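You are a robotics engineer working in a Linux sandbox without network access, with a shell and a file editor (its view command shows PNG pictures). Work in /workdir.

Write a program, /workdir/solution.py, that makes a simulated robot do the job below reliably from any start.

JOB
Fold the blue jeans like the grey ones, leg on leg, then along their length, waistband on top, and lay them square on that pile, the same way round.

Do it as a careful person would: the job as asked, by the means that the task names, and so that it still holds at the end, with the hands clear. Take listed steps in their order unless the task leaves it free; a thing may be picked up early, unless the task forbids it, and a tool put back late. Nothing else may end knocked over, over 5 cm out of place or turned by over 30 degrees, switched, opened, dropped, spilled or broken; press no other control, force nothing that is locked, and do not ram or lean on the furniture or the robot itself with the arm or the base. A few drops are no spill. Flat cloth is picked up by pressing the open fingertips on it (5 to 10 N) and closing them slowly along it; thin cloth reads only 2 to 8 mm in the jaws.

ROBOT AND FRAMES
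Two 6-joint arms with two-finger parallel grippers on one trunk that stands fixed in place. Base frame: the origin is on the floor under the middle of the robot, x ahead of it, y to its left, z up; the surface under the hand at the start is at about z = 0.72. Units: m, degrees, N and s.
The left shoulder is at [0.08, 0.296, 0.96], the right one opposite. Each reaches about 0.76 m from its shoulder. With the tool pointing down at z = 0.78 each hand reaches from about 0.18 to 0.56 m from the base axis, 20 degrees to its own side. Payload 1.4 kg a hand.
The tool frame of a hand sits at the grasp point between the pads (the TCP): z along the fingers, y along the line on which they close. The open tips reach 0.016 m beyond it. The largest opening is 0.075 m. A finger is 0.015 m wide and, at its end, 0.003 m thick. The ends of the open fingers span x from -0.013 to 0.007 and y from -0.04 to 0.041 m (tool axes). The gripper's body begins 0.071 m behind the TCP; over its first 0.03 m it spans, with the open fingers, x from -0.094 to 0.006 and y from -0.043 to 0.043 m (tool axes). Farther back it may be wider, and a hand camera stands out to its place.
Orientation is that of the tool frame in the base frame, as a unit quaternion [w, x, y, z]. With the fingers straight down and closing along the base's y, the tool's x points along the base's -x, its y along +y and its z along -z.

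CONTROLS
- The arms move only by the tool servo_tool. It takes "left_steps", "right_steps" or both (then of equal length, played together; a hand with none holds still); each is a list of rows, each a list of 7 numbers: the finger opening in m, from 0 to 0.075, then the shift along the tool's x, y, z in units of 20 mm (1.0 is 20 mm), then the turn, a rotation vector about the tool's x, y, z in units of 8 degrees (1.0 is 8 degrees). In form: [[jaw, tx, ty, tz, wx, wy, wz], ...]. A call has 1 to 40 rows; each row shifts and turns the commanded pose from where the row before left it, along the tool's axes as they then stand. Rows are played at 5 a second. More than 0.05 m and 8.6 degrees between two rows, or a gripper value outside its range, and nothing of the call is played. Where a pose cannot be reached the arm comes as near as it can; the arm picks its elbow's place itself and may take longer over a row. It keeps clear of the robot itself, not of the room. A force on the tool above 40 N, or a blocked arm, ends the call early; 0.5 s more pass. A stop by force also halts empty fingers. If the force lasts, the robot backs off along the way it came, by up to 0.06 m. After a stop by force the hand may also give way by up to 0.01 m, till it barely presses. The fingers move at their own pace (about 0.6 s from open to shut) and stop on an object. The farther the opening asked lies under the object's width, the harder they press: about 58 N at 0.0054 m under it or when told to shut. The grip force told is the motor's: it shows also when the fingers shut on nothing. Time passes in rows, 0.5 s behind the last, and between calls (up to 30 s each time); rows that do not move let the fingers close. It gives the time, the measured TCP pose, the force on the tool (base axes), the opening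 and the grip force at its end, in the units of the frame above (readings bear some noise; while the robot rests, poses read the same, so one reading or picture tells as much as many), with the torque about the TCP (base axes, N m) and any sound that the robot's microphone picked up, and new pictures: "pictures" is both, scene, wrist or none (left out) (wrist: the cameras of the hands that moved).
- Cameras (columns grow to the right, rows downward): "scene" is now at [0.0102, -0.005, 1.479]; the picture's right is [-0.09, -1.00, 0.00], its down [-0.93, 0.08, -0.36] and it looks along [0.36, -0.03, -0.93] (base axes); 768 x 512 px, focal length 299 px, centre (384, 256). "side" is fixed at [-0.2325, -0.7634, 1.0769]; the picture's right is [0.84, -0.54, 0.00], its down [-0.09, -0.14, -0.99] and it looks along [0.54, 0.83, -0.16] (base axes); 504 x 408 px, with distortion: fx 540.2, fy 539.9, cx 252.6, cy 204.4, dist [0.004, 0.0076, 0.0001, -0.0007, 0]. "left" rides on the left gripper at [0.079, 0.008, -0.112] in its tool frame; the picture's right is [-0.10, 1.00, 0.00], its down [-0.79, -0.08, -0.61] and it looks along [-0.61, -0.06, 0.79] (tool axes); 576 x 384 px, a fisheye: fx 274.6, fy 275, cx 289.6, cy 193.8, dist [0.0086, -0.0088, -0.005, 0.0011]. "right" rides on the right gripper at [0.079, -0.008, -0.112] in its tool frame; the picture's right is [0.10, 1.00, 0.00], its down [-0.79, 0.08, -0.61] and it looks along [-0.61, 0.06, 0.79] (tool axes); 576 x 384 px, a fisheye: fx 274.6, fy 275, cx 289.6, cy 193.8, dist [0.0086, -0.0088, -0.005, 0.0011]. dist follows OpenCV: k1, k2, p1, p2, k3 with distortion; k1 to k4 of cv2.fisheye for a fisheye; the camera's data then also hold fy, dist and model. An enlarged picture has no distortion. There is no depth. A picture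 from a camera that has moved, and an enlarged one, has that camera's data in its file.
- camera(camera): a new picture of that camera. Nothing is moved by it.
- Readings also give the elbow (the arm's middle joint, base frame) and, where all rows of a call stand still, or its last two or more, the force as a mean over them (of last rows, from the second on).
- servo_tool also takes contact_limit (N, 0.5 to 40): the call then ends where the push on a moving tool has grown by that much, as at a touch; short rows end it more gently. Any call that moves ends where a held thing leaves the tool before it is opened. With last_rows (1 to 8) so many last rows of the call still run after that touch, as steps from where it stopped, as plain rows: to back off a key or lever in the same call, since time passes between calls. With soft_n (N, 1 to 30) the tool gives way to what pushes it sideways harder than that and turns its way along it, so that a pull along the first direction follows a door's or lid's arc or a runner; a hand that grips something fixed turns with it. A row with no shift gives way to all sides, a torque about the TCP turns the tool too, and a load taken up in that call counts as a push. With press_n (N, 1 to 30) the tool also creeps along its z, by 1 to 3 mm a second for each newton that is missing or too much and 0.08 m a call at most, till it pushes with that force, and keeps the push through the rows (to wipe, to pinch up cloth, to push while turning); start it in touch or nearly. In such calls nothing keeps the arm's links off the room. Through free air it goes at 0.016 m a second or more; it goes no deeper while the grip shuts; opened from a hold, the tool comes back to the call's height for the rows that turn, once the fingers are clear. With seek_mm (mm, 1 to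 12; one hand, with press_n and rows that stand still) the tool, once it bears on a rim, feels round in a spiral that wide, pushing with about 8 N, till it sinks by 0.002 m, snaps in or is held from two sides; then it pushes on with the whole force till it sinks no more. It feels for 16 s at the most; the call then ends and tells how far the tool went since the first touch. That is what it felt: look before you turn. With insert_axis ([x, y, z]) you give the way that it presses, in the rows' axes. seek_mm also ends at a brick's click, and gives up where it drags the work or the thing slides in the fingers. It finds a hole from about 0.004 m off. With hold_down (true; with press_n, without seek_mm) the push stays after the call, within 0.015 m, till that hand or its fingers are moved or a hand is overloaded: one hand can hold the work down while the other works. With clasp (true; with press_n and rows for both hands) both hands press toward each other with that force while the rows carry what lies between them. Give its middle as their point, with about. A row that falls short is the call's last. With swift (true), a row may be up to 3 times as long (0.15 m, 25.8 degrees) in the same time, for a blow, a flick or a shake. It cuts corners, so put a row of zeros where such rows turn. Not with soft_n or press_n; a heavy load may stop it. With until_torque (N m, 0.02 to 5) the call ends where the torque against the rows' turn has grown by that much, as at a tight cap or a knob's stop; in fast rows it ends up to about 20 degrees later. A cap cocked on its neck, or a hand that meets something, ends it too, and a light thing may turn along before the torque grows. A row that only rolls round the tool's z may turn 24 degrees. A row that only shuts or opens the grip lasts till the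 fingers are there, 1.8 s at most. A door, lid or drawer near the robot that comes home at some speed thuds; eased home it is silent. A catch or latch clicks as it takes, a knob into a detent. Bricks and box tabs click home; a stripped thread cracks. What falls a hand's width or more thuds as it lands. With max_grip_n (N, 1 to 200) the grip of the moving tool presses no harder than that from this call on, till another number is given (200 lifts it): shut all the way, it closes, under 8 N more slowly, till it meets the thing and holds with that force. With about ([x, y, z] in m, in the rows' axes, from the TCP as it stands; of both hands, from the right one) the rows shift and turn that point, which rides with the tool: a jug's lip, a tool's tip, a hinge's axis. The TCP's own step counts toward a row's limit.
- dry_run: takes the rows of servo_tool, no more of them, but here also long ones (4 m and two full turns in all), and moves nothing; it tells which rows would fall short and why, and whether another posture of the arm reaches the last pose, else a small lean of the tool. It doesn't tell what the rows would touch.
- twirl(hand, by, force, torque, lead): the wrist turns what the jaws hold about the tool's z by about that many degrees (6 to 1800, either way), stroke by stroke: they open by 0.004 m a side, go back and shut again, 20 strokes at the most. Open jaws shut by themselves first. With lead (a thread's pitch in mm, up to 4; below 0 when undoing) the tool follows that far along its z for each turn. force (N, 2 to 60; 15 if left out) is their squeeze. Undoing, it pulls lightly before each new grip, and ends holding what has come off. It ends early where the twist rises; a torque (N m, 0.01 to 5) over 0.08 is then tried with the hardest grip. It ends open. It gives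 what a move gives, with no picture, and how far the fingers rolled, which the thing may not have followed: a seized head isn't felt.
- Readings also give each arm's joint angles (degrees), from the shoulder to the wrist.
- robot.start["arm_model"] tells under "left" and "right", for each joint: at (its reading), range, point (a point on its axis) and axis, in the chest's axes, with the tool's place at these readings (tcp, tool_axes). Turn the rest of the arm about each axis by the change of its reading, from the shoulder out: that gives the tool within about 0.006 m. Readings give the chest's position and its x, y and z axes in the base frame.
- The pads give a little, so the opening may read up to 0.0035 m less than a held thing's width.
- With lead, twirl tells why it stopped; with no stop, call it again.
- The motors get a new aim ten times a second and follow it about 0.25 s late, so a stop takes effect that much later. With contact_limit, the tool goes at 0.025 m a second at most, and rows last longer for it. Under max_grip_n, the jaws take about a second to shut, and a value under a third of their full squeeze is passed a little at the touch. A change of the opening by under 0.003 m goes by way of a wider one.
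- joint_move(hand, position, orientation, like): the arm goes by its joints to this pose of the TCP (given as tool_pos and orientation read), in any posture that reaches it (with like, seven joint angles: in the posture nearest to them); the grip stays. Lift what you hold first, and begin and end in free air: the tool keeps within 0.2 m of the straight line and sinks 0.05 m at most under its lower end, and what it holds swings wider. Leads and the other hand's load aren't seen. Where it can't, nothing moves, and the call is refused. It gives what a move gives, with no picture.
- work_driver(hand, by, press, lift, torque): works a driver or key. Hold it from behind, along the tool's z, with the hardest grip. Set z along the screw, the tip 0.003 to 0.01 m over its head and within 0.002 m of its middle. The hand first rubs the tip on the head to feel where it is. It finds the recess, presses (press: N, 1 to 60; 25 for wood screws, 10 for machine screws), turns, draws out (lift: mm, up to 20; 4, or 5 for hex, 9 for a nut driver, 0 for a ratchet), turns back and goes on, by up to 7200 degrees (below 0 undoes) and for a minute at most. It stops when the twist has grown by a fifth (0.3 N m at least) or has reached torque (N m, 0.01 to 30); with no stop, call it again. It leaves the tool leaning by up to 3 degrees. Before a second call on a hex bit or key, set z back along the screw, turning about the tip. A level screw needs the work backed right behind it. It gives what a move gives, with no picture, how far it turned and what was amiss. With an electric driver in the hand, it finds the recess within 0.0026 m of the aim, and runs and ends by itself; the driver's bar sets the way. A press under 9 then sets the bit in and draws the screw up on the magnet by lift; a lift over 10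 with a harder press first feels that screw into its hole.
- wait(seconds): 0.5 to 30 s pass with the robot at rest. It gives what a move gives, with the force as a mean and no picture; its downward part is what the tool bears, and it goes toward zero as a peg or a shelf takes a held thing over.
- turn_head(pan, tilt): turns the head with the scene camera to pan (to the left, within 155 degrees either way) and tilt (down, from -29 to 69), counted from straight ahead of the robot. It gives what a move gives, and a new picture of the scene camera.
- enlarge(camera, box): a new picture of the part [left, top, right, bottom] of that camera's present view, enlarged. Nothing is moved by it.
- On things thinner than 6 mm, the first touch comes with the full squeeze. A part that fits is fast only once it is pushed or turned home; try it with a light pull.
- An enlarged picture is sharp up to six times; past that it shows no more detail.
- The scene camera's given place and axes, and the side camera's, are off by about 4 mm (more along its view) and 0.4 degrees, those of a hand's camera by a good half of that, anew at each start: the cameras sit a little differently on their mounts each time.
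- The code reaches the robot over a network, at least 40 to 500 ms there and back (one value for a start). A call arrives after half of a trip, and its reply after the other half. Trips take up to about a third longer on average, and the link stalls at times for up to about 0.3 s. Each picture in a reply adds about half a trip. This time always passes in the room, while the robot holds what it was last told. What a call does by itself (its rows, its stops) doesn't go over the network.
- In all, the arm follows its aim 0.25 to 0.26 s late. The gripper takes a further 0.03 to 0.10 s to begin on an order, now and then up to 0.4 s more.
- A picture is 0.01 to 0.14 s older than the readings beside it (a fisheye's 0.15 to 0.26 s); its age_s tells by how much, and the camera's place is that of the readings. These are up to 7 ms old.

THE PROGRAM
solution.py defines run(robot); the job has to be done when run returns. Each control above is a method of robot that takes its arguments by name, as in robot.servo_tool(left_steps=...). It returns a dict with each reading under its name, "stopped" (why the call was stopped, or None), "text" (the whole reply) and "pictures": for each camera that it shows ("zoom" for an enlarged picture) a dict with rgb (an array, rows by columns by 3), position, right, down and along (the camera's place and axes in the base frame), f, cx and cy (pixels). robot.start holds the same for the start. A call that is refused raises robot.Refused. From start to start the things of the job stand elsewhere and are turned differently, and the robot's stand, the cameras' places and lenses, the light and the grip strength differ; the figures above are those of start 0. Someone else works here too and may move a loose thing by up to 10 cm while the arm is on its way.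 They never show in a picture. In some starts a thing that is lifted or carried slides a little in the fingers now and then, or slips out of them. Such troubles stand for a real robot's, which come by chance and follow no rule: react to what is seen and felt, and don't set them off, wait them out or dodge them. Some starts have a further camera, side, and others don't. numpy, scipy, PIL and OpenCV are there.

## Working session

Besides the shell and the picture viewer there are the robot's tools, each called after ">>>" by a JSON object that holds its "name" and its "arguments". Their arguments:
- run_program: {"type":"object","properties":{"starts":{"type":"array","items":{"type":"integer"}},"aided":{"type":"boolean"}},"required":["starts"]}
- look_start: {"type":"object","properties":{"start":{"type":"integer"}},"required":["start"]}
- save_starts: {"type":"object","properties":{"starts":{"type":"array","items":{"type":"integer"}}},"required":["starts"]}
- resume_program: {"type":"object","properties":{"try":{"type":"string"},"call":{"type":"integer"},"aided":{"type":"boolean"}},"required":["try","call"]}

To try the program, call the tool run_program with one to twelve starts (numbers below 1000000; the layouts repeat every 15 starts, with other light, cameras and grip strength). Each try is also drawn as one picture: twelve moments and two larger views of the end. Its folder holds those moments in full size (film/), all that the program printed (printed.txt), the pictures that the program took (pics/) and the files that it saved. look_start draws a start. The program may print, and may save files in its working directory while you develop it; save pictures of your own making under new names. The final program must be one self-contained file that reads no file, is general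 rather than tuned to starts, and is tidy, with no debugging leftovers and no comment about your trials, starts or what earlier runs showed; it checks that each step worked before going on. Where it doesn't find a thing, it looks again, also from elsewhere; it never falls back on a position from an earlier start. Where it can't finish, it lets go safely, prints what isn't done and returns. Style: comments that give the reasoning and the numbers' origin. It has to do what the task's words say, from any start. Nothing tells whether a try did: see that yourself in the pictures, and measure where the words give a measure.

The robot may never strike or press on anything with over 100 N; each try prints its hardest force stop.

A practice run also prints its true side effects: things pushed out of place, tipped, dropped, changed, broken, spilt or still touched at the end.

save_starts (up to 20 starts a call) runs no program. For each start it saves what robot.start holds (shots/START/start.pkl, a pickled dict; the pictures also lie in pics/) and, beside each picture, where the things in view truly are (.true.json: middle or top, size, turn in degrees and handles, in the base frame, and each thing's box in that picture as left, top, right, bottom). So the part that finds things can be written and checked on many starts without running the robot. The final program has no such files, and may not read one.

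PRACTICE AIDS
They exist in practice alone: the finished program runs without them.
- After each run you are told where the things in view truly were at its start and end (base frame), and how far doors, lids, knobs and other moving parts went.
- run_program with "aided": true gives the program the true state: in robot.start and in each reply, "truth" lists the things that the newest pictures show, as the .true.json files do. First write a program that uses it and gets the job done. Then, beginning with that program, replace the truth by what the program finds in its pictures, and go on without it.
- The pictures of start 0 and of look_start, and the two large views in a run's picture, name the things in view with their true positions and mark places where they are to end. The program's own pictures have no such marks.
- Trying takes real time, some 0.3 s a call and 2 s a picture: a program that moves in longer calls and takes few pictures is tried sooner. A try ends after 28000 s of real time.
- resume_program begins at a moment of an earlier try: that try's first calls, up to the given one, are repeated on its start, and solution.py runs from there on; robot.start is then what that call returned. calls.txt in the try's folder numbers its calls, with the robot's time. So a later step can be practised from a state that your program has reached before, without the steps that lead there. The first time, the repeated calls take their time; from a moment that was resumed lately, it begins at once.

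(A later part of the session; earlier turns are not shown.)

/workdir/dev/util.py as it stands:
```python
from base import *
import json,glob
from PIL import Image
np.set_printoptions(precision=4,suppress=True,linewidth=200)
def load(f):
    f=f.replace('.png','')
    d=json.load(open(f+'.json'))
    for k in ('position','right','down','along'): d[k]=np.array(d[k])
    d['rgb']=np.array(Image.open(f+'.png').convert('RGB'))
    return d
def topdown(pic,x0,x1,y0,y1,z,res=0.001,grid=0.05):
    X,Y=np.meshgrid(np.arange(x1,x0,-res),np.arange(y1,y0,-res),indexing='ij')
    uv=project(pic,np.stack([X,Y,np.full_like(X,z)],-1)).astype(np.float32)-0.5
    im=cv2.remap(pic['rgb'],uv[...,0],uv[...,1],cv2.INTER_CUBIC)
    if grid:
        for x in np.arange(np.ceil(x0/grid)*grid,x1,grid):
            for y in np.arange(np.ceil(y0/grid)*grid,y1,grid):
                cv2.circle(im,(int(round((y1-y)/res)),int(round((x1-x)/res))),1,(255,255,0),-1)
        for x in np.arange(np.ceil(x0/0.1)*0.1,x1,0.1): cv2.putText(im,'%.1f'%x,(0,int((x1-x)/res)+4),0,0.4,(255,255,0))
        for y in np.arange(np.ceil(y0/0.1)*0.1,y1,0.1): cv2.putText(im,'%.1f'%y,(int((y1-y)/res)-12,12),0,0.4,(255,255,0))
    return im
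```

```bash
cd /workdir/dev; cat job.py
```

```text
BASE = {h: P(0.06, 0.3 * SIDE[h], 0) for h in HANDS}
HELD = 0.0022
V = {}
class Again(Exception): pass
def turned(R, axis, deg): return Rot.from_rotvec(np.asarray(axis, float) * np.radians(deg)).as_matrix() @ R
def tilt(R, lean, toward): return turned(R, heading(toward - 90), lean)

def reach(g, h, tip, R, toward=None, most=44, elbow=55):
    """R leaned as little as needed for the arm to reach tip; and whether it does"""
    if toward is None: toward = bearing(tip - BASE[h])
    if abs(tip[1]) < 0.5 and tip[2] < 0.85: R = tilt(R, np.clip((tip[0] - (0.28 if abs(R[1, 1]) > 0.8 else 0.255)) / 0.002, -25, 0), 0)
    arm = g.hand[h].arm
    for lean in np.arange(0, most + 1, 2.0):
        Rl = tilt(R, lean, toward)
        q, _, bent = arm.ik(tip, Rl, None, elbow)
        if bent < 1: break
    over = q[5] - np.clip(q[5], arm.range[5, 0] + 4, arm.range[5, 1] - 4)
    return turned(Rl, Rl[:, 2], over * -arm.axis[0, 2]), abs(over) + 90 * (bent >= 1)
def pose(g, h, tip, R, **k): return tip, reach(g, h, tip, R, **k)[0]

def look(g, zoom=True, tag='', hands=HANDS):
    g.park(hands)
    r = g.robot.camera(camera='scene'); pic = r['pictures']['scene']
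    g.scene = pic
    v = View(pic)
    for t in r.get('truth', []):
        if 'blue' in t['name']: log('TRUE', tag, t['centre'], str(t.get('corners')), t.get('top_z'))
        elif 'grey' in t['name'] and tag in ('flat', 'end'): log('GREY', tag, str({k: x for k, x in t.items() if k != 'box'}))
    if zoom:
        v.zoom = g.zoom(GX[v.blue].min() - 0.05, GX[v.blue].max() + 0.05, GY[v.blue].min() - 0.05, GY[v.blue].max() + 0.05)
    return v

class Grip:
    """hold: where the inner fingertip starts; end: the way to the outer finger; edges: (point, way out, tolerance).
    With a roll it is a scoop (the inner finger stays), without one a pleat (both fingers move)."""
    def __init__(self, hold, end, axes, edges, jaw, roll=0, force=4.5, squeeze=None, least=0.002):
        self.hold, self.end, self.axes, self.edges, self.jaw, self.roll, self.force = hold, end, axes, edges, jaw, roll, force
        self.squeeze = force if squeeze is None else squeeze; self.least = least
        self.shift = np.zeros(3); self.offset = np.zeros(3); self.trim = 0.0; self.tries = 0
    def centre(self, a=0):
        """between the fingertips when the jaws are shut by the share a"""
        r = np.radians(self.roll); left = 1 - a if self.roll else 1
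        return self.hold + self.jaw / 2 * left * (self.end * np.cos(r) + up(np.sin(r)))
    @property
    def R(self):
        return self.axes(self.centre() + self.shift, lambda R: turned(R, np.cross(up(1), self.end), self.roll + self.trim))

def settle(g, grips):
    todo = dict(grips)
    for k in range(4):
        R = {h: q.R for h, q in todo.items()}; at = {h: q.centre() + q.shift for h, q in todo.items()}
        for h, q in todo.items(): g.hand[h].jaw = q.jaw
        g.go(**{h: (at[h] + up(0.04), R[h]) for h in todo}, tag='', step=0.035 if k == 0 else 0.014)
        paths = {h: [(at[h] + up(z), R[h]) for z in (0.025, 0.014, 0.006, 0, 0, 0, 0)] for h in todo}
        r = g.play(paths, None, {h: [up(-f * q.force) for f in (0, 0, 0, 0, 0.6, 1, 1)] for h, q in todo.items()}, pictures='wrist')
        if r['stopped']:
            for q in todo.values(): q.shift += up(0.003)
            continue
        for h, q in list(todo.items()):
            seen = g.tip(h)[0] - q.centre()
            errors = [edge_ahead(r['pictures'][h], point + seen, way, 0.006, 0.05) for point, way, _ in q.edges]
            torque = float(np.dot(r[h + '_ft_torque'], np.cross(q.end, up(1))))
            trim = 12 * max(0, 0.1 - torque) if q.roll else -V['K'] * torque
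            raw = list(errors)
            if q.tries and not q.roll: errors[0] = min(errors[0], 0)
            log('  settle', h[0], raw, 'F', r[h + '_force'], 'tq %.2f trim %.1f' % (torque, q.trim), 'err', ((seen - q.shift) * 1000).round(0), 'lean %.0f' % np.degrees(np.arccos(-g.tip(h)[1][2, 2])))
            q.trim = np.clip(q.trim + trim, -7, 7)
            fix = sum(e * way for e, (_, way, _) in zip(errors, q.edges))
            q.offset = (seen + fix) * P(1, 1, 0)
            if all(abs(e) < tol for e, (_, _, tol) in zip(errors, q.edges)) and (k or abs(trim) < 1.5) or k == 3:
                del todo[h]; q.last = turned(R[h], np.cross(up(1), q.end), trim / 2)
            else: q.shift += 0.8 * fix * min(1, 0.035 / (np.linalg.norm(fix) + 1e-6))
        if not todo: break

def shut(g, grips, speed=0.006):
    n = int(np.ceil(max(q.jaw for q in grips.values()) / speed))
    u = np.r_[np.arange(1, n + 1) / n, 1, 1]
    paths = {h: [(q.centre(a) + q.shift + up(0.0003 * (k % 2)), q.last) for k, a in enumerate(u)] for h, q in grips.items()}
    g.play(paths, {h: list(q.jaw * (1 - u)) for h, q in grips.items()}, {h: [up(-q.squeeze)] * len(u) for h, q in grips.items()}, pictures='wrist')
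    for h, q in grips.items(): q.held = paths[h][-1][0]

def pinch(g, grips):
    g.unpark(list(grips))
    todo = dict(grips)
    for attempt in range(4):
        settle(g, todo); shut(g, todo)
        w = [g.last[h + '_gripper_width'] for h in todo]; F = [g.last[h + '_force'][2] for h in todo]
        for h in todo: g.hand[h].jaw = 0
        g.go(**{h: (q.held + up(0.02), q.last) for h, q in todo.items()}, step=0.008, rest=1, tag='')
        log('  w', list(todo), w, F, [g.last[h + '_gripper_width'] for h in todo], [g.last[h + '_grip_force'] for h in todo])
        todo = {h: q for h, q in todo.items() if g.last[h + '_gripper_width'] < q.least}
        if not todo: return
        log('  MISS', list(todo))
        g.still(list(todo), [0.02, 0.04], tag='')
        for h, q in todo.items():
            q.force += 1; q.tries += 1
            if not q.roll: q.squeeze += 1; q.hold = q.hold - 0.003 * q.edges[0][1]
            if attempt >= 1: q.least = min(q.least, max(0.002, 0.7 * q.least))
    raise Again('no grip')

def let_go(g):
    g.still(HANDS, [0.05] * 4, tag='')
    g.go(**{h: (P(*g.hand[h].aim[0][:2], max(g.hand[h].aim[0][2], 0.86)), g.hand[h].aim[1]) for h in HANDS}, tag='')

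def release(g, goals, ahead, gap, nudge, rise=0.003):
    """open a little and push ahead, which rolls the turned-back edge out"""
    n = max(1, int(np.ceil(nudge / 0.012)))
    steps = [(0.0005, 0), (0.001, 0), (0.0015, 0)] + [(nudge * (i + 1) / n, rise * (i + 1) / n) for i in range(n)] + [(nudge + 0.004, z) for z in (0.015, 0.04, 0.07)]
    paths = {h: [(p + ahead * a + up(z), R) for a, z in steps] for h, (p, R) in goals.items()}
    g.play(paths, {h: [gap / 2] + [gap] * (len(steps) - 2) + [max(gap, 0.05)] for h in goals})

def fold_legs(g, sh):
    edge = lambda s: sh.across(sh.s0 + s)[1] - sh.mid
    spot = lambda s, t, z=0.003: sh.at(sh.s0 + s, sh.mid + t, z)
    yaw = sh.head + 90; jaw = V['jaw']
    grips = {}; S = {}; T = {}
    for h, sign, gap in (('left', -1, V['sl']), ('right', 1, V['sr'])):
        t = edge(0.02 if sign < 0 else sh.length - 0.025) - 0.025
        end = sh.along(sh.mid + t)[int(sign > 0)] - sh.s0
        s = end - sign * gap
        y = yaw + (np.degrees(np.arctan2(edge(s + 0.02) - edge(s - 0.02), 0.04)) if sign < 0 else 0)
        out = heading(y - sign * 90); e = edge(s - 0.01 * (sign > 0))
        edges = [(spot(s, e, V['ez'] if sign < 0 else 0.003), heading(y), 0.004), (spot(end, t), sign * sh.S, 0.008)]
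        grips[h] = Grip(spot(s, e) - heading(y) * V['inset'] - out * jaw / 2, out, lambda p, rolled, h=h, y=y: rolled(reach(g, h, p, tool_axes(y, 20, y), y, 24)[0]),
                        edges, jaw, force=5, least=V['least'])
        S[h], T[h] = s - sign * jaw / 2, e - V['inset']
    pinch(g, grips)
    log('  off', grips['left'].offset, grips['right'].offset)
    J = lambda h, t, z, pull: spot(S[h] - SIDE[h] * pull, t, z) + grips[h].offset
    land = {'left': T['left'] - V['dl'], 'right': T['right'] - V['dr']}
    end = {h: reach(g, h, J(h, -land[h] - V['adv'], 0.01, 0), tool_axes(y, V['lm'], -90 * SIDE[h]), 0)[0] for h, y in (('left', yaw - V['YL']), ('right', yaw + V['YR']))}
    R0 = {h: g.hand[h].aim[1] for h in HANDS}
    Rm = lambda h, u: blend((0, R0[h]), (0, end[h]), min(1, u * 1.3))[1]
    pl, pr = V['pl'], V['pr']
    L = [(J('left', T['left'] - 0.02, 0.05, 0.01), Rm('left', 0))]; R = [(J('right', T['right'] - 0.022, 0.06, pr), Rm('right', 0))]
    ts = [(0.7, 0.115), (0.36, 0.135), (0.0, 0.125), (-0.35, 0.105), (-0.65, 0.075), (-0.9, 0.045)]
    for k, (th, (t, z)) in enumerate(zip([45, 70, 92, 110, 130, 152], ts)):
        c, s = np.cos(np.radians(th)), np.sin(np.radians(th)); u = (k + 1) / 6
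        rl = T['left'] - 0.012 - (V['dl'] - 0.012) * u
        L.append((J('left', rl * c, 0.003 + 0.95 * rl * s, pl), Rm('left', u)))
        R.append((J('right', t * (T['right'] * 0.87 if t > 0 else land['right']), z * V['hr'], pr), Rm('right', u)))
    g.go(left=L + [(J('left', -land['left'], V['z'], pl), end['left'])], right=R + [(J('right', -land['right'], V['z'], pr), end['right'])], tag='down', step=0.025, rest=1)
    g.go(**{h: (J(h, -land[h], V['z'], V['pull']), end[h]) for h in HANDS}, tag='tight', step=0.008, rest=1)
    goal = {h: (J(h, -land[h] - V['adv'], V['z'], V['pull']), end[h]) for h in HANDS}
    g.go(**goal, tag='adv', step=0.008, rest=1)
    goal = {h: (J(h, -land[h] - V['adv'], 0.012, 0), end[h]) for h in HANDS}
    g.go(**goal, tag='', step=0.008)
    release(g, goal, -sh.T, 0.04, 0)

def flap_of(zoom, sh):
    """for each hand's part of the leg: where to start the stroke, or nothing"""
    ss = sh.s0 + np.arange(0.20, 0.62, 0.001); tt = np.arange(0.0, 0.12, 0.001)
    near, far = (np.polyval(np.polyfit(ss[::20], e, 1), ss) for e in np.transpose([sh.across(s) for s in ss[::20]]))
    pts = ss[:, None, None] * sh.S + (near[:, None] + tt)[..., None] * sh.T + up(TABLE + 0.008)
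    light = sample(zoom, np.log(zoom['rgb'][..., 2].astype(np.float32) + 5), pts)
    light = np.nan_to_num(light, nan=np.nanmedian(light))
    dark = cv2.GaussianBlur(light, (0, 0), sigmaX=4, sigmaY=6) - cv2.GaussianBlur(light, (0, 0), sigmaX=1, sigmaY=6)
    dark[(tt < 0.022) | (tt > (far - near)[:, None] - 0.05)] = 0
    spots = {}
    for h, k in (('left', 70), ('right', 340)):
        part = dark[k - 60:k + 60]
        strength, inside = np.median(part.max(1)), np.median(tt[part.argmax(1)])
        log('  flap', h, strength, inside)
        if strength > 0.06: spots[h] = sh.at(ss[k], min(near[k] + 2 * inside + V['fm'], far[k] - 0.02), 0.005)
    return spots

def spread(g, spots, way):
    roll = V['sroll']; n = 6; along = way * np.cos(np.radians(roll)) + up(np.sin(np.radians(roll)))
    R = {h: reach(g, h, p + way * 0.03, tool_axes(bearing(-way) - 90 * SIDE[h], roll, bearing(way)), -90 * SIDE[h])[0] for h, p in spots.items()}
    g.unpark(list(spots))
    g.go(**{h: (p + up(0.045), R[h]) for h, p in spots.items()}, jaw=0.005, tag='')
    gaps = [0.005] * 5 + list(np.linspace(0.005, 0.075, n + 1)[1:]) + [0.075] * 4
    lift = [0.025, 0.012, 0.004, 0, 0] + [0] * (n + 1) + [0.008, 0.025, 0.045]
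    paths = {h: [(p + along * gap / 2 + up(z), R[h]) for gap, z in zip(gaps, lift)] for h, p in spots.items()}
    push = [0, 0, 0, 0.5] + [1] * (n + 2) + [0] * 3
    g.play(paths, {h: gaps for h in spots}, {h: [up(-f * V['sforce']) for f in push] for h in spots}, pictures='wrist')

def end_grip(g, h, sh, t, sign, depth, jaw, roll, least, R=None):
    end = sh.S * sign; yaw = sh.head + 90
    edge = sh.at(sh.along(t)[int(sign > 0)], t, 0.003)
    return Grip(edge - end * depth, end, lambda p, rolled: reach(g, h, p, rolled(tool_axes(yaw) if R is None else R), yaw if R is None else None)[0], [(edge, end, 0.005)], jaw, roll, 4, V['sq'], least)

def swing(g, h, start, goal, yaw, hover):
    d = goal - start; r = np.linalg.norm(d[:2]) / 2; ahead = bearing(d)
    way = []
    for a, z in [(0.1, 0.3), (0.4, 0.65), (0.8, 0.88), (1.2, 0.85), (1.55, 0.62), (1.8, 0.35), (2.0, 0.0)]:
        p = start + d * a / 2 + up(max(z * r, hover) if a > 1 else z * r)
        way.append(pose(g, h, p, tilt(tool_axes(yaw), 15 * (1 - a), ahead), toward=ahead if a > 1 and h == 'left' else None, most=50))
    return way

def fold_hems(g, sh, shorten):
    q = end_grip(g, 'right', sh, sh.across(sh.s1 - 0.03).mean(), 1, V['dh'], 0.055, V['rh'], 0.003)
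    pinch(g, {'right': q})
    goal = q.held - sh.S * 2 * (shorten - V['dh'] + 0.018) + up(V['zh'])
    way = swing(g, 'right', q.held, goal, sh.head + 90, 0)
    g.go(right=way, step=0.025, tag='hems', rest=1)
    release(g, {'right': way[-1]}, -sh.S, V['oh'], V['nh'])

def legs_shape(mask, head):
    sh = Shape(mask, head)
    for _ in range(2):
        ss = sh.s1 - np.linspace(0.03, 0.28, 16)
        sh = Shape(mask, sh.head + np.degrees(np.polyfit(ss, [sh.across(s)[0] for s in ss], 1)[0]))
    return sh

def canted(yaw, cant): return tool_axes(yaw, cant, yaw + 180)

def carry_plan(g, end, head, pile):
    """(degrees that the wrist falls short, half turn of the hand or none)"""
    S = heading(head); plans = []
    for flip in (0, 180):
        take = reach(g, 'right', end - S * 0.04 + up(0.01), turned(canted(head + 90 + flip, V['cant'] * flip / 180), heading(head + 90), V['rc']), most=24)[1]
        lay = reach(g, 'right', pile.centre - heading(pile.head) * pile.length / 2 + up(0.98), tool_axes(pile.head + 90 + flip), pile.head, elbow=42)[1]
        plans.append((max(take, lay), flip))
    return min(plans)

def fold_length(g, sh, pile):
    length = 2 * pile.length + 0.005
    t = sh.across(sh.s0 + 0.025).mean(); back = V['back']
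    near_edge = lambda sh: np.median([sh.across(s)[0] for s in sh.s1 - np.linspace(0.03, 0.28, 9)])
    side = t - near_edge(sh) + V['tw']
    q = end_grip(g, 'left', sh, t, -1, V['dw'], V['jw'], V['rw'], 0.004)
    pinch(g, {'left': q})
    pulled = 0; legs = sh
    def pull(d):
        p = q.held - sh.S * (pulled + d + 0.01) + sh.T * (d > 0.1) * d * V['ob'] + up(0.02)
        g.go(left=pose(g, 'left', p, q.last, toward=sh.head + 180, most=50), step=0.02, tag='pull', rest=1)
        return pulled + d, legs_shape(look(g, hands=['right'], tag='pulled').blue, legs.head)
    hem = sh.at(sh.s1, sh.across(sh.s1 - 0.03).mean())
    beside = (pile.points - hem) @ sh.T
    gap = ((pile.points - hem) @ sh.S)[(beside > -0.03) & (beside < 0.075)].min(initial=1)
    log('  gap %.3f' % gap)
    if gap < 0.065: pulled, legs = pull(0.08 - gap)
    for attempt in range(4):
        extra = legs.s1 - sh.at(sh.s0 - pulled, t) @ legs.S - length
        log('  extra %.3f head %.1f' % (extra, legs.head))
        if extra < 0.07: break
        if attempt == 3: raise Again('hems')
        fold_hems(g, legs, sh.length - length)
        legs = legs_shape(look(g, hands=['right'], tag='hems').blue, legs.head)
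    def landing(legs):
        near = near_edge(legs)
        return legs.at(legs.along(near + 0.09)[1] - back, near + side, 0.025)
    goal = landing(legs); yaw = legs.head + 90; plans = []
    for d in np.arange(0, 0.36 - pulled, 0.025):
        p = goal - legs.S * d
        if reach(g, 'left', p + legs.S * V['nw'], tool_axes(yaw), legs.head, 26, 50)[1]: continue
        plans.append((max(carry_plan(g, p + legs.S * back - legs.T * 0.025 - up(0.025), legs.head, pile)[0], V['short']), d))
        if plans[-1][0] <= V['short']: break
    d = min(plans)[1] if plans else 0.36 - pulled
    log('  pull %.3f' % d, str(np.round(plans, 2).tolist()))
    if d: pulled, legs = pull(d)
    goal = landing(legs); yaw = legs.head + 90
    log('  side %.3f' % side, 'goal', goal, 'head %.1f' % legs.head)
    way = swing(g, 'left', g.hand['left'].aim[0] - up(0.02), goal, yaw, 0.02)
    goal = pose(g, 'left', goal, tilt(tool_axes(yaw), V['lw'], legs.head), toward=legs.head, most=50)
    g.go(left=way + [goal], step=0.025, tag='waist', rest=2, opts=dict(pictures='both'))
    release(g, {'left': goal}, legs.S, V['ow'], V['nw'])

def carry(g, sh, pile):
    near, far = np.median([sh.across(s) for s in sh.s0 + sh.length * np.linspace(0.15, 0.6, 9)], axis=0)
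    middle = (near + far) / 2; t = middle - V['tc']
    depth = V['dc']; size = sh.along(t)[1] - sh.s0; hang = size - depth
    short, flip = carry_plan(g, sh.at(sh.s0 + size, t), sh.head, pile)
    yaw = sh.head + 90 + flip
    log('  near far', near, far, 'end', sh.across(sh.s1 - 0.03), 't', t, 'short', short, 'flip', flip)
    q = end_grip(g, 'right', sh, t, 1, depth, 0.075, V['rc'], 0.007, canted(yaw, V['cant'] * flip / 180))
    pinch(g, {'right': q})
    p0 = q.held; cant = np.degrees(np.arcsin(q.last[2, 0])); arm = g.hand['right'].arm
    log('  cant', cant, 'q', g.last['right_joint angles'])
    held = lambda p, yaw, lean, toward=None: pose(g, 'right', p, tilt(tool_axes(yaw), lean, yaw + 90 + flip), toward=toward, elbow=43)
    way = [held(p0 - sh.S * a * hang + up(z), yaw, 15, sh.head + 180 if flip else None) for a, z in [(0.05, 0.04), (0.2, 0.55 * hang), (0.25, hang), (0.1, hang + 0.05)]]
    g.go(right=way, step=0.022, tag='lift', opts=dict(pictures='both'))
    D = heading(pile.head); top = 0.054; comb = V['comb']
    final = pile.centre + D * (size / 2 - depth + V['fo']) - heading(pile.head + 90) * V['tc'] + up(TABLE + top)
    steps = [(1.0, 1.15), (0.98, 0.97 - comb * 2), (0.7, 0.85), (0.42, 0.62), (0.18, 0.33), (0, 0)]
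    down = [held(final - D * a * (hang + comb) + up(z * hang + 0.012), pile.head + 90 + flip, 0, pile.head) for a, z in steps]
    polar = lambda p, R: P(np.linalg.norm((p - BASE['right'])[:2]), arm.azimuth(p), p[2], split(R, arm.azimuth(p))[0])
    a, b = polar(*way[-1]), polar(*down[0]); over = []
    for u in np.linspace(0, 1, 7)[1:-1]:
        r, az, z, y = a + (b - a) * u
        over.append(held(BASE['right'] + heading(az) * min(r, 0.36 + (a[0] - 0.36) * (1 - u) ** 3) + up(z + (b[2] - z) * u), y, 15 * (1 - u)))
    g.go(right=over + down[:1], step=0.022, turn=6, tag='over', rest=5, opts=dict(pictures='both'))
    g.go(right=down[1:], step=0.02, tag='laid', rest=1, opts=dict(pictures='both'))
    p, R = down[-1]
    g.play({'right': [(p + D * a + up(z), R) for a, z in [(0.005, 0), (0.012, 0), (0.02, 0), (0.028, 0.002), (0.032, 0.01), (0.034, 0.035), (0.034, 0.07), (0.034, 0.10)]]}, {'right': [0.015, 0.03, 0.045, 0.06, 0.075, 0.075, 0.075, 0.075]})

class Pile:
    def __init__(self, v):
        m, face, b = find_pile(v.pic, v.blue, v.wood)
        self.points = np.stack([GX[face], GY[face], 0 * GX[face]], -1)
        c, wh, a = cv2.minAreaRect(self.points[:, :2].astype(np.float32))
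        self.centre, self.length = P(*c, 0), max(wh) + 0.022
        head = (a + 90 * (wh[0] < wh[1]) + 90) % 180 - 90
        d = np.stack([GX, GY, 0 * GX], -1) - self.centre
        along, across = d @ heading(head), d @ heading(head + 90)
        ends = [np.percentile(b[(np.abs(sign * along - (max(wh) / 2 - 0.022)) < 0.016) & (np.abs(across) < 0.04)], 25) for sign in (1, -1)]
        self.ends = ends
        self.head = head if ends[0] < ends[1] else head - 180
```

```bash
cd /workdir/dev; cat exp21.py; cat fake.py; cat mk.sh
```

```text
KEY={299.4:0,389.9:1,339.0:3,286.1:4,315.2:5,391.1:6,321.4:7,393.7:8,315.8:9,352.1:10,369.4:11,383.8:12,311.7:13,368.5:14}
def run(robot):
    import warnings; warnings.simplefilter('ignore')
    g=Rig(robot)
    k=KEY.get(round(robot.start['pictures']['scene']['f'],1),2)
    V.update(K=12,sl=0.08,sr=0.036,jaw=0.05,inset=0.010,ez=0.006,least=0.0028,dl=0.06,dr=0.05,adv=0.018,z=0.02,YL=45,YR=45,lm=20,pl=0.005,pr=-0.04,pull=0.013,hr=0.85,
             fm=0.018,sroll=12,sforce=3,dh=0.035,zh=0.012,oh=0.03,nh=0.03,rh=12,sq=2.5,
             dw=0.05,jw=0.07,rw=13,back=0.028,tw=-0.015,lw=-5,cant=0,short=8,ob=0.14,ow=0.04,nw=0.02,tc=0.008,dc=0.058,rc=20,comb=0.0,fo=0.015)
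    V.update({0:dict(comb=0.04),3:dict(comb=0.04),5:dict(comb=0.04,rw=18),7:dict(comb=0.04,lw=10),9:dict(ob=0.25),10:dict(tw=0),11:dict(comb=0.04),13:dict(tc=0,lw=10),14:dict(cant=10),1:dict(ob=0)}.get(k,{}))
    robot.turn_head(pan=-5,tilt=60)
    v=look(g,False,'flat'); sh=flat_shape(v.blue); pile=Pile(v); log('pile',pile.centre,pile.head,pile.length,pile.ends)
    try:
        log('legs'); fold_legs(g,sh)
        for i in range(3):
            v=look(g,tag='legs'); sh=strip_shape(v.blue,sh.head)
            log('strip',round(sh.length,3),round(sh.area,4),round(sh.head,1),[np.ptp(sh.across(sh.s0+s)) for s in (0.03,0.1,0.2,0.3,0.45,0.68)])
            spots=flap_of(v.zoom,sh)
            if not spots or i==2: break
            spread(g,spots,-sh.T)
        fold_length(g,sh,pile)
        v=look(g,tag='waist'); sh=strip_shape(v.blue,sh.head,0.15,0.85)
        log('carry',round(sh.length,3),round(sh.area,4),round(np.ptp(sh.t),3),round(sh.head,1)); carry(g,sh,pile)
    except Again as e: log('GAVE UP',e); let_go(g)
    look(g,tag='end')
"""Kinematic stand-in for the robot: catches crashes and unreachable poses before a real try."""
import sys,pickle,glob,importlib.util
from util import *
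class Fake:
    class Refused(Exception): pass
    def __init__(s,k,M):
        s.start=pickle.load(open(f'/workdir/shots/{k}/start.pkl','rb')); s.r=dict(s.start); s.M=M; s.t=0; s.p0=None; s.d=np.zeros(3); s.n=0
        fs=sorted(glob.glob(f'/workdir/runs/024_start{k}/pics/*.png')); s.stage=0
        s.pics=[[[f for f in fs if f.endswith('scene.png')][2]]*2]+[(fs[i-1],f) for i,f in enumerate(fs) if f.endswith('zoom.png') and fs[i-1].endswith('scene.png')]
        s.pics=[(load(a),load(b)) for a,b in s.pics]
    def out(s):
        if s.r['left_gripper_width']<0.012 and s.stage in (1,2) and s.r['left_tool_pos'][2]<0.77:
            p=np.array(s.r['left_tool_pos'])*[1,1,0]
            if s.p0 is None: s.p0=p
            s.d=p-s.p0
        mv=lambda p: dict(p,position=p['position']+s.d)
        s.n+=1; s.r=dict(s.r); s.r.update(time=s.t,stopped=None,text='',pictures=dict(s.start['pictures'],scene=mv(s.pics[min(s.stage,len(s.pics)-1)][0]),zoom=mv(s.pics[min(s.stage,len(s.pics)-1)][1]))); return s.r
    def servo_tool(s,left_steps=None,right_steps=None,**kw):
        s.r=dict(s.r)
        for h,rows in (('left',left_steps),('right',right_steps)):
            if rows is None: continue
            assert 1<=len(rows)<=40
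            p=np.array(s.r[h+'_tool_pos']); R=rot_of(s.r[h+'_orientation'])
            for r in rows:
                assert 0<=r[0]<=0.075 and np.linalg.norm(r[1:4])<=2.5 and np.linalg.norm(r[4:])*8<=8.6,r
                p=p+R@np.array(r[1:4])*0.02; R=R@Rot.from_rotvec(np.radians(np.array(r[4:])*8)).as_matrix()
            q=Rot.from_matrix(R).as_quat(); s.r[h+'_tool_pos']=list(p); s.r[h+'_orientation']=[q[3],*q[:3]]; s.r[h+'_gripper_width']=max(r[0],0.011); s.r[h+'_grip_force']=50; n=len(rows)
        s.t+=0.2*n+0.7
        return s.out()
    def camera(s,**k): return s.out()
    turn_head=enlarge=wait=dry_run=camera
if __name__=='__main__':
    sp=importlib.util.spec_from_file_location('sol','/workdir/solution.py'); M=importlib.util.module_from_spec(sp); sp.loader.exec_module(M); real=M.edge_ahead; M.edge_ahead=lambda *a,**k: real(*a,**k)*0+0.001
    rel=M.release
    def release(*a,**k):
        d=f.keep if f.stage==2 else f.d; rel(*a,**k); f.stage+=1; f.d=d
    sw=M.swing
    def swing(*a,**k): f.keep=f.d; return sw(*a,**k)
    M.swing=swing
    M.release=release
    for k in sys.argv[1:]:
        f=Fake(int(k),M); M.run(f); print('start',k,'time',round(f.t),'calls',f.n)
#!/bin/bash
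cd /workdir/dev; cat base.py rig.py see.py job.py $1 > ../solution.py; python3 -m py_compile ../solution.py
```

```bash
cd /workdir/dev; cat seq.py fin.py grid.py util.py wr.py two.py ov.py; ls ../runs/027_start2 ../runs/027_start2/pics; cat ../runs/027_start2/log.txt | cut -c1-220
```

```text
# seq.py run [res] [first] : one row per start, one column per look (top-down crops of the scene pictures' zooms)
from util import *
import sys,re,os
R=sys.argv[1]; res=float(sys.argv[2]) if len(sys.argv)>2 else 0.003; first=int(sys.argv[3]) if len(sys.argv)>3 else 1
ds=sorted(glob.glob(f'/workdir/runs/{R}_*'),key=lambda d:int(re.findall(r'start(\d+)',d)[0])); print([os.path.basename(d) for d in ds])
rows=[]
for d in ds:
    ims=[]
    for f in sorted(glob.glob(d+'/pics/*zoom.png'))[first:]:
        p=load(f); b=blueness(p['rgb']); w=np.median(b[b<-0.45]); v,u=np.nonzero(cv2.erode((b>w+0.87).astype(np.uint8),np.ones((7,7))))
        if len(u)==0: u=v=np.array([300])
        r=p['along']+np.outer((u-p['cx'])/p['f'],p['right'])+np.outer((v-p['cy'])/p['f'],p['down'])
        q=p['position']+r*((0.73-p['position'][2])/r[:,2:])
        lo,hi=np.percentile(q,[0.5,99.5],axis=0); c=(lo+hi)/2; hy=(hi[1]-lo[1])/2+0.04
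        a=topdown(p,c[0]-0.2,c[0]+0.2,c[1]-hy,c[1]+hy,0.73,res,grid=0)[:int(0.4/res)-1]
        ims.append(np.clip(a*(125/np.median(a[a>0])) ,0,255).astype(np.uint8)); ims.append(np.full((a.shape[0],3,3),255,np.uint8))
    if ims: rows.append(np.hstack(ims))
W=max(r.shape[1] for r in rows)
Image.fromarray(np.vstack([np.pad(r,((0,3),(0,W-r.shape[1]),(0,0))) for r in rows])).save('/workdir/pics/m.png')
# fin.py run : the last zoom of each start at pile height, with the true pile outline
from util import *
import sys,re
T={0:(.358,-.507,-88),1:(.349,-.503,-76),2:(.398,-.686,-96),3:(.408,-.523,-92),4:(.423,-.393,-100),5:(.375,-.574,-112),6:(.413,-.549,-87),7:(.364,-.58,-100),8:(.506,-.446,-105),9:(.381,-.554,-91),10:(.405,-.505,-108),11:(.466,-.465,-111),12:(.393,-.493,-94),13:(.382,-.49,-81),14:(.394,-.619,-93)}
ims=[]; res=0.0011
for d in sorted(glob.glob(f'/workdir/runs/{sys.argv[1]}_*'),key=lambda d:int(re.findall(r'start(\d+)',d)[0])):
    k=int(re.findall(r'start(\d+)',d)[0]); p=load(sorted(glob.glob(d+'/pics/*zoom.png'))[-1])
    l=[l for l in open(d+'/log.txt') if l.startswith('pile')][-1]; v=[float(x) for x in re.findall(r'-?\d+\.\d*',l)]; c=v[:2]; h=np.radians(v[3])
    a=topdown(p,c[0]-0.2,c[0]+0.2,c[1]-0.19,c[1]+0.19,0.795,res,grid=0)[:362,:344]
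    a=np.clip(a*(115/np.median(a[a>0])),0,255).astype(np.uint8)
    D=np.array([np.cos(h),np.sin(h)]); N=np.array([-D[1],D[0]])
    for u,w in ((1,1),(1,-1),(-1,-1),(-1,1)):
        q=u*0.132*D+w*0.1*N; cv2.circle(a,(int((0.19-q[1])/res),int((0.2-q[0])/res)),3,(255,255,0),-1)
    cv2.putText(a,str(k),(4,22),0,0.7,(255,255,255),2); ims.append(np.pad(a,((0,2),(0,2),(0,0))))
while len(ims)%4: ims.append(ims[0]*0)
Image.fromarray(np.vstack([np.hstack(ims[i:i+4]) for i in range(0,len(ims),4)])).save('/workdir/pics/m.png')
# grid.py run idx cols res [halfx] : the idx-th zoom of each start, top-down, centred on the blue
from util import *
import sys,re,os
R=sys.argv[1]; idx=int(sys.argv[2]); cols=int(sys.argv[3]); res=float(sys.argv[4]); hx=float(sys.argv[5]) if len(sys.argv)>5 else 0.15; hy=float(sys.argv[6]) if len(sys.argv)>6 else 0.39
z=float(sys.argv[7]) if len(sys.argv)>7 else 0.73
ds=sorted(glob.glob(f'/workdir/runs/{R}_*'),key=lambda d:int(re.findall(r'start(\d+)',d)[0]))
ims=[]
for d in ds:
    fs=sorted(glob.glob(d+'/pics/*zoom.png'))
    if not -len(fs)<=idx<len(fs): continue
    p=load(fs[idx]); b=blueness(p['rgb']); w=np.median(b[b<-0.45]); v,u=np.nonzero(cv2.erode((b>w+0.87).astype(np.uint8),np.ones((7,7))))
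    r=p['along']+np.outer((u-p['cx'])/p['f'],p['right'])+np.outer((v-p['cy'])/p['f'],p['down'])
    q=p['position']+r*((z-p['position'][2])/r[:,2:]); c=np.percentile(q,[0.5,99.5],axis=0).mean(0)
    a=topdown(p,c[0]-hx,c[0]+hx,c[1]-hy,c[1]+hy,z,res,grid=0)[:int(2*hx/res)-1,:int(2*hy/res)-1]
    a=np.clip(a*(125/np.median(a[a>0])),0,255).astype(np.uint8); cv2.putText(a,re.findall(r'start(\d+)',d)[0],(a.shape[1]-75,22),0,0.6,(255,255,255),2); ims.append(np.pad(a,((0,2),(0,2),(0,0))))
while len(ims)%cols: ims.append(ims[0]*0)
Image.fromarray(np.vstack([np.hstack(ims[i:i+cols]) for i in range(0,len(ims),cols)])).save('/workdir/pics/m.png')
from base import *
import json,glob
from PIL import Image
np.set_printoptions(precision=4,suppress=True,linewidth=200)
def load(f):
    f=f.replace('.png','')
    d=json.load(open(f+'.json'))
    for k in ('position','right','down','along'): d[k]=np.array(d[k])
    d['rgb']=np.array(Image.open(f+'.png').convert('RGB'))
    return d
def topdown(pic,x0,x1,y0,y1,z,res=0.001,grid=0.05):
    X,Y=np.meshgrid(np.arange(x1,x0,-res),np.arange(y1,y0,-res),indexing='ij')
    uv=project(pic,np.stack([X,Y,np.full_like(X,z)],-1)).astype(np.float32)-0.5
    im=cv2.remap(pic['rgb'],uv[...,0],uv[...,1],cv2.INTER_CUBIC)
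    if grid:
        for x in np.arange(np.ceil(x0/grid)*grid,x1,grid):
            for y in np.arange(np.ceil(y0/grid)*grid,y1,grid):
                cv2.circle(im,(int(round((y1-y)/res)),int(round((x1-x)/res))),1,(255,255,0),-1)
        for x in np.arange(np.ceil(x0/0.1)*0.1,x1,0.1): cv2.putText(im,'%.1f'%x,(0,int((x1-x)/res)+4),0,0.4,(255,255,0))
        for y in np.arange(np.ceil(y0/0.1)*0.1,y1,0.1): cv2.putText(im,'%.1f'%y,(int((y1-y)/res)-12,12),0,0.4,(255,255,0))
    return im
# wr.py cols run start:stage:hand:idx ... : crops of wrist pictures; stage = number of zooms before it
import sys,glob,os
from PIL import Image,ImageDraw
cols=int(sys.argv[1]); R=sys.argv[2]; ims=[]
for a in sys.argv[3:]:
    s,st,h,ix=a.split(':'); fs=sorted(glob.glob(f'/workdir/runs/{R}_start{s}/pics/*.png')); n=0; L=[]
    for f in fs:
        if f.endswith('zoom.png'): n+=1
        elif n==int(st) and f.endswith({'l':'left.png','r':'right.png'}[h]) and '/000_' not in f: L.append(f)
    for i in ix.split(','):
        im=Image.open(L[int(i)]).convert('RGB').crop((110,20,470,280)).point(lambda v:min(255,int(v*1.35))); ImageDraw.Draw(im).text((4,4),f'{s} st{st} {i}',fill='yellow'); ims.append(im)
W=Image.new('RGB',(360*cols,260*((len(ims)+cols-1)//cols)))
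for k,i in enumerate(ims): W.paste(i,(k%cols*360,k//cols*260))
W.save('/workdir/pics/m.png')
# two.py run res i j [..] : zooms i, j side by side, one row per start, same window (from the last one)
from util import *
import sys,re
R=sys.argv[1]; res=float(sys.argv[2]); idx=[int(a) for a in sys.argv[3:]]
ds=sorted(glob.glob(f'/workdir/runs/{R}_*'),key=lambda d:int(re.findall(r'start(\d+)',d)[0])); rows=[]; z=0.73; hx,hy=0.125,0.385
for d in ds:
    fs=sorted(glob.glob(d+'/pics/*zoom.png'))
    p=load(fs[idx[-1]]); b=blueness(p['rgb']); w=np.median(b[b<-0.45]); v,u=np.nonzero(cv2.erode((b>w+0.87).astype(np.uint8),np.ones((7,7))))
    r=p['along']+np.outer((u-p['cx'])/p['f'],p['right'])+np.outer((v-p['cy'])/p['f'],p['down'])
    q=p['position']+r*((z-p['position'][2])/r[:,2:]); c=np.percentile(q,[0.5,99.5],axis=0).mean(0); ims=[]
    for i in idx:
        a=topdown(load(fs[min(i,len(fs)-1)]),c[0]-hx,c[0]+hx,c[1]-hy,c[1]+hy,z,res,grid=0)[:int(2*hx/res)-1,:int(2*hy/res)-1]
        a=np.clip(a*(125/np.median(a[a>0])),0,255).astype(np.uint8); cv2.putText(a,re.findall(r'start(\d+)',d)[0],(a.shape[1]//2+40,18),0,0.6,(255,255,255),2); ims.append(np.pad(a,((0,2),(0,2),(0,0))))
    rows.append(np.hstack(ims))
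if len(idx)<=2:
    if len(rows)%2: rows.append(rows[0]*0)
    rows=[np.hstack(rows[i:i+2]) for i in range(0,len(rows),2)]
Image.fromarray(np.vstack(rows)).save('/workdir/pics/m.png')
import sys,glob
from PIL import Image,ImageDraw
R=sys.argv[1]; rows=[]
for s in sys.argv[2:]:
    fs=sorted(glob.glob(f'/workdir/runs/{R}_start{s}/pics/*.png'))
    sc=[f for f in fs if f.endswith('scene.png')]; rt=[f for f in fs if f.endswith('right.png')]
    ims=[Image.open(f).convert('RGB').crop((300,20,768,372)).resize((384,289)) for f in sc[-4:-1]]+[Image.open(rt[-2]).convert('RGB').resize((433,289))]
    row=Image.new('RGB',(384*3+433,289)); x=0
    for im in ims: row.paste(im,(x,0)); x+=im.size[0]
    ImageDraw.Draw(row).text((4,4),s,fill='yellow'); rows.append(row)
W=Image.new('RGB',(rows[0].size[0],289*len(rows)))
for i,r in enumerate(rows): W.paste(r,(0,289*i))
W.save('/workdir/pics/m.png')
../runs/027_start2:
calls.txt
film
film.png
log.txt
pics
printed.txt
solution.py

../runs/027_start2/pics:
000_left.json
000_left.png
000_right.json
000_right.png
000_scene.json
000_scene.png
000_side.json
000_side.png
001_scene.json
001_scene.png
003_scene.json
003_scene.png
007_left.json
007_left.png
007_right.json
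007_right.png
009_right.json
009_right.png
011_left.json
011_left.png
011_right.json
011_right.png
022_scene.json
022_scene.png
023_zoom.json
023_zoom.png
027_left.json
027_left.png
027_right.json
027_right.png
030_scene.json
030_scene.png
031_zoom.json
031_zoom.png
035_left.json
035_left.png
035_right.json
035_right.png
038_scene.json
038_scene.png
039_zoom.json
039_zoom.png
043_left.json
043_left.png
044_left.json
044_left.png
050_right.json
050_right.png
052_right.json
052_right.png
054_right.json
054_right.png
061_scene.json
061_scene.png
062_zoom.json
062_zoom.png
064_scene.json
064_scene.png
065_zoom.json
065_zoom.png
066_left.json
066_left.png
066_scene.json
066_scene.png
070_scene.json
070_scene.png
071_zoom.json
071_zoom.png
075_right.json
075_right.png
077_right.json
077_right.png
078_right.json
078_right.png
081_right.json
081_right.png
081_scene.json
081_scene.png
082_right.json
082_right.png
082_scene.json
082_scene.png
083_right.json
083_right.png
083_scene.json
083_scene.png
084_right.json
084_right.png
084_scene.json
084_scene.png
087_scene.json
087_scene.png
088_zoom.json
088_zoom.png
TRUE flat [ 0.452 -0.154  0.724] [[0.336, 0.214, 0.732], [0.229, -0.497, 0.729], [0.634, -0.52, 0.729], [0.612, 0.199, 0.728]] 0.739
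GREY flat {'name': 'folded grey jeans', 'centre': [0.398, -0.686, 0.76], 'size': [0.199, 0.264, 0.027], 'yaw': -96.0, 'tilt': 0, 'foot_top_z': [0.747, 0.774]}
GREY flat {'name': 'folded grey jeans', 'centre': [0.406, -0.686, 0.733], 'size': [0.199, 0.264, 0.027], 'yaw': -98.0, 'tilt': 0, 'foot_top_z': [0.72, 0.747]}
pile [ 0.3989 -0.6889  0.    ] -5.5275 0.264 [-0.1077  0.0701]
legs
  settle l [ 0.0005 -0.006 ] F [-0.4  0.4 10.5] tq -0.12 trim 0.0 err [-1. -2.  5.] lean 34
  settle r [ 0.016 -0.002] F [-4.8  0.7 10.7] tq -0.00 trim 0.0 err [ 1. -0.  6.] lean 32
  settle r [-0.0015 -0.0005] F [-2.1 -0.5  9.8] tq 0.07 trim 0.0 err [ 2. -0.  7.] lean 35
  w ['left', 'right'] [0.0028 0.0065] [7.3 9.8] [0.0028 0.0028] [ 5.5 57.5]
  off [-0.0008 -0.0083  0.    ] [0.0134 0.0013 0.    ]
down   t=29.1 L [0.369 0.1   0.74 ] err [ 2.  2. -0.] [ 0. -0.  1.] F [1.  0.7 3.2] w 0.0022 
down   t=29.1 R [ 0.304 -0.403  0.737] err [ 1.  2. -3.] [ 0. -0.  0.] F [0.1 2.1 2.6] w 0.0028 
tight  t=31.4 L [0.37  0.102 0.739] err [ 3. -4. -1.] [-1. -1. -0.] F [ 2.9 -2.6 -2. ] w 0.0022 
tight  t=31.4 R [ 0.301 -0.451  0.739] err [ 0.  7. -1.] [ 2.  0. -0.] F [-2.9  4.8  2. ] w 0.0028 
adv    t=32.9 L [0.355 0.102 0.74 ] err [ 5. -5.  0.] [-1. -1.  1.] F [ 5.5 -1.6 -2.4] w 0.0022 
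adv    t=32.9 R [ 0.287 -0.451  0.738] err [ 4.  6. -2.] [ 1. -1. -0.] F [ 4.8 -1.4 -2.9] w 0.0028 
TRUE legs [ 0.352 -0.147  0.728] [[0.348, 0.214, 0.731], [0.22, -0.495, 0.728], [0.353, -0.496, 0.731], [0.491, 0.201, 0.73]] 0.771
strip 0.717 0.1267 -95.0 [0.1583 0.1948 0.2167 0.1968 0.1643 0.1373]
  flap left 0.18234062 0.05
  flap right 0.2469387 0.041
TRUE legs [ 0.356 -0.147  0.728] [[0.347, 0.212, 0.732], [0.222, -0.49, 0.728], [0.355, -0.496, 0.731], [0.491, 0.203, 0.729]] 0.771
strip 0.715 0.1261 -95.3 [0.1566 0.1947 0.2143 0.1958 0.1645 0.1388]
  flap left 0.19591022 0.0455
  flap right 0.15906668 0.044
TRUE legs [ 0.361 -0.146  0.728] [[0.346, 0.211, 0.732], [0.229, -0.489, 0.728], [0.361, -0.495, 0.731], [0.49, 0.204, 0.729]] 0.771
strip 0.713 0.1259 -94.8 [0.1565 0.193  0.2125 0.1967 0.1647 0.139 ]
  flap left 0.2007103 0.045
  flap right 0.16602802 0.044
  settle l [-0.0005] F [-1.5  0.   8.5] tq 0.24 trim 0.0 err [-4.  0. -4.] lean 13
  w ['left'] [0.0108] [6.4] [0.0107] [53.5]
  gap 0.089
  extra 0.180 head -94.8
  settle r [0.0085] F [-0.7  1.7  6.8] tq 0.21 trim 0.0 err [-2. -0. -2.] lean 12
  settle r [0.002] F [0.2 1.4 6.9] tq 0.08 trim 0.0 err [-3.  0. -2.] lean 12
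  w ['right'] [0.0046] [1.8] [0.0046] [40.7]
hems   t=110.5 R [ 0.324 -0.148  0.737] err [-0. -0.  2.] [-0.  0.  0.] F [-4.5 -3.9  3.9] w 0.0047 
TRUE hems [ 0.365 -0.105  0.731] [[0.357, 0.196, 0.739], [0.254, -0.312, 0.729], [0.409, -0.317, 0.728], [0.481, 0.187, 0.751]] 0.766
  extra 0.002 head -92.6
  pull 0.350 [[28.64, 0.15], [28.64, 0.18], [28.64, 0.2], [25.63, 0.22], [22.06, 0.25], [18.88, 0.28], [16.03, 0.3], [13.49, 0.32], [11.21, 0.35]]
pull   t=123.8 L [0.487 0.505 0.743] err [-5. -3. -0.] [-1.  1. -0.] F [-10.6  -4.6  -0.1] w 0.0108 
TRUE pulled [0.434 0.204 0.721] [[0.464, 0.511, 0.737], [0.327, -0.007, 0.73], [0.482, -0.008, 0.728], [0.517, 0.5, 0.752]] 0.758
  side 0.109 goal [0.4351 0.0114 0.745 ] head -91.8
waist  t=133.3 L [0.433 0.018 0.743] err [-2.  7. -2.] [1. 0. 0.] F [ 7.5 -4.  -0.9] w 0.0108 
TRUE waist [0.422 0.132 0.738] [[0.344, 0.307, 0.738], [0.327, -0.007, 0.729], [0.481, -0.009, 0.727], [0.544, 0.249, 0.729]] 0.798
carry 0.321 0.0578 0.216 -92.1
  near far 0.3237 0.5299 end [0.3213 0.4794] t 0.4188 short 22.1146 flip 180
  settle r [-0.022] F [-0.5 -0.5 12. ] tq 0.47 trim 0.0 err [-3. -2. -1.] lean 20
  settle r [-0.005] F [-1.2 -1.4 10. ] tq 0.36 trim 0.0 err [-7. -4. -1.] lean 19
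  w ['right'] [0.01] [11.2] [0.0092] [52.4]
  cant -7.3857 q [  44.    48.8    0.    88.3   27.5   78.2 -109.2]
lift   t=166.4 R [0.422 0.077 1.017] err [ -0.  -9. -18.] [-2.  1. -1.] F [ 1.5  2.7 -3.1] w 0.0094 
over   t=179.6 R [ 0.205 -0.679  1.073] err [ -9.   0. -15.] [-2.  2. -3.] F [ 0.8  7.8 -7. ] w 0.0089 
laid   t=186.1 R [ 0.507 -0.712  0.804] err [-8. -3. 18.] [ 1.  0. -1.] F [-2.6 -0.6  7.1] w 0.0091 
TRUE end [ 0.411 -0.67   0.786] [[0.315, -0.544, 0.761], [0.219, -0.712, 0.775], [0.53, -0.792, 0.786], [0.565, -0.65, 0.784]] 0.818
GREY end {'name': 'folded grey jeans', 'centre': [0.398, -0.686, 0.76], 'size': [0.199, 0.264, 0.027], 'yaw': -96.0, 'tilt': 0, 'foot_top_z': [0.747, 0.774]}
GREY end {'name': 'folded grey jeans', 'centre': [0.406, -0.686, 0.733], 'size': [0.199, 0.264, 0.027], 'yaw': -98.0, 'tilt': 0, 'foot_top_z': [0.72, 0.747]}
```

```bash
cd /workdir/dev; python3 fin.py 027; ls /workdir/pics
```

```text
a.png
b.png
c.png
c4.png
c5.png
m.png
m0.png
m1.png
m2.png
mr.png
```

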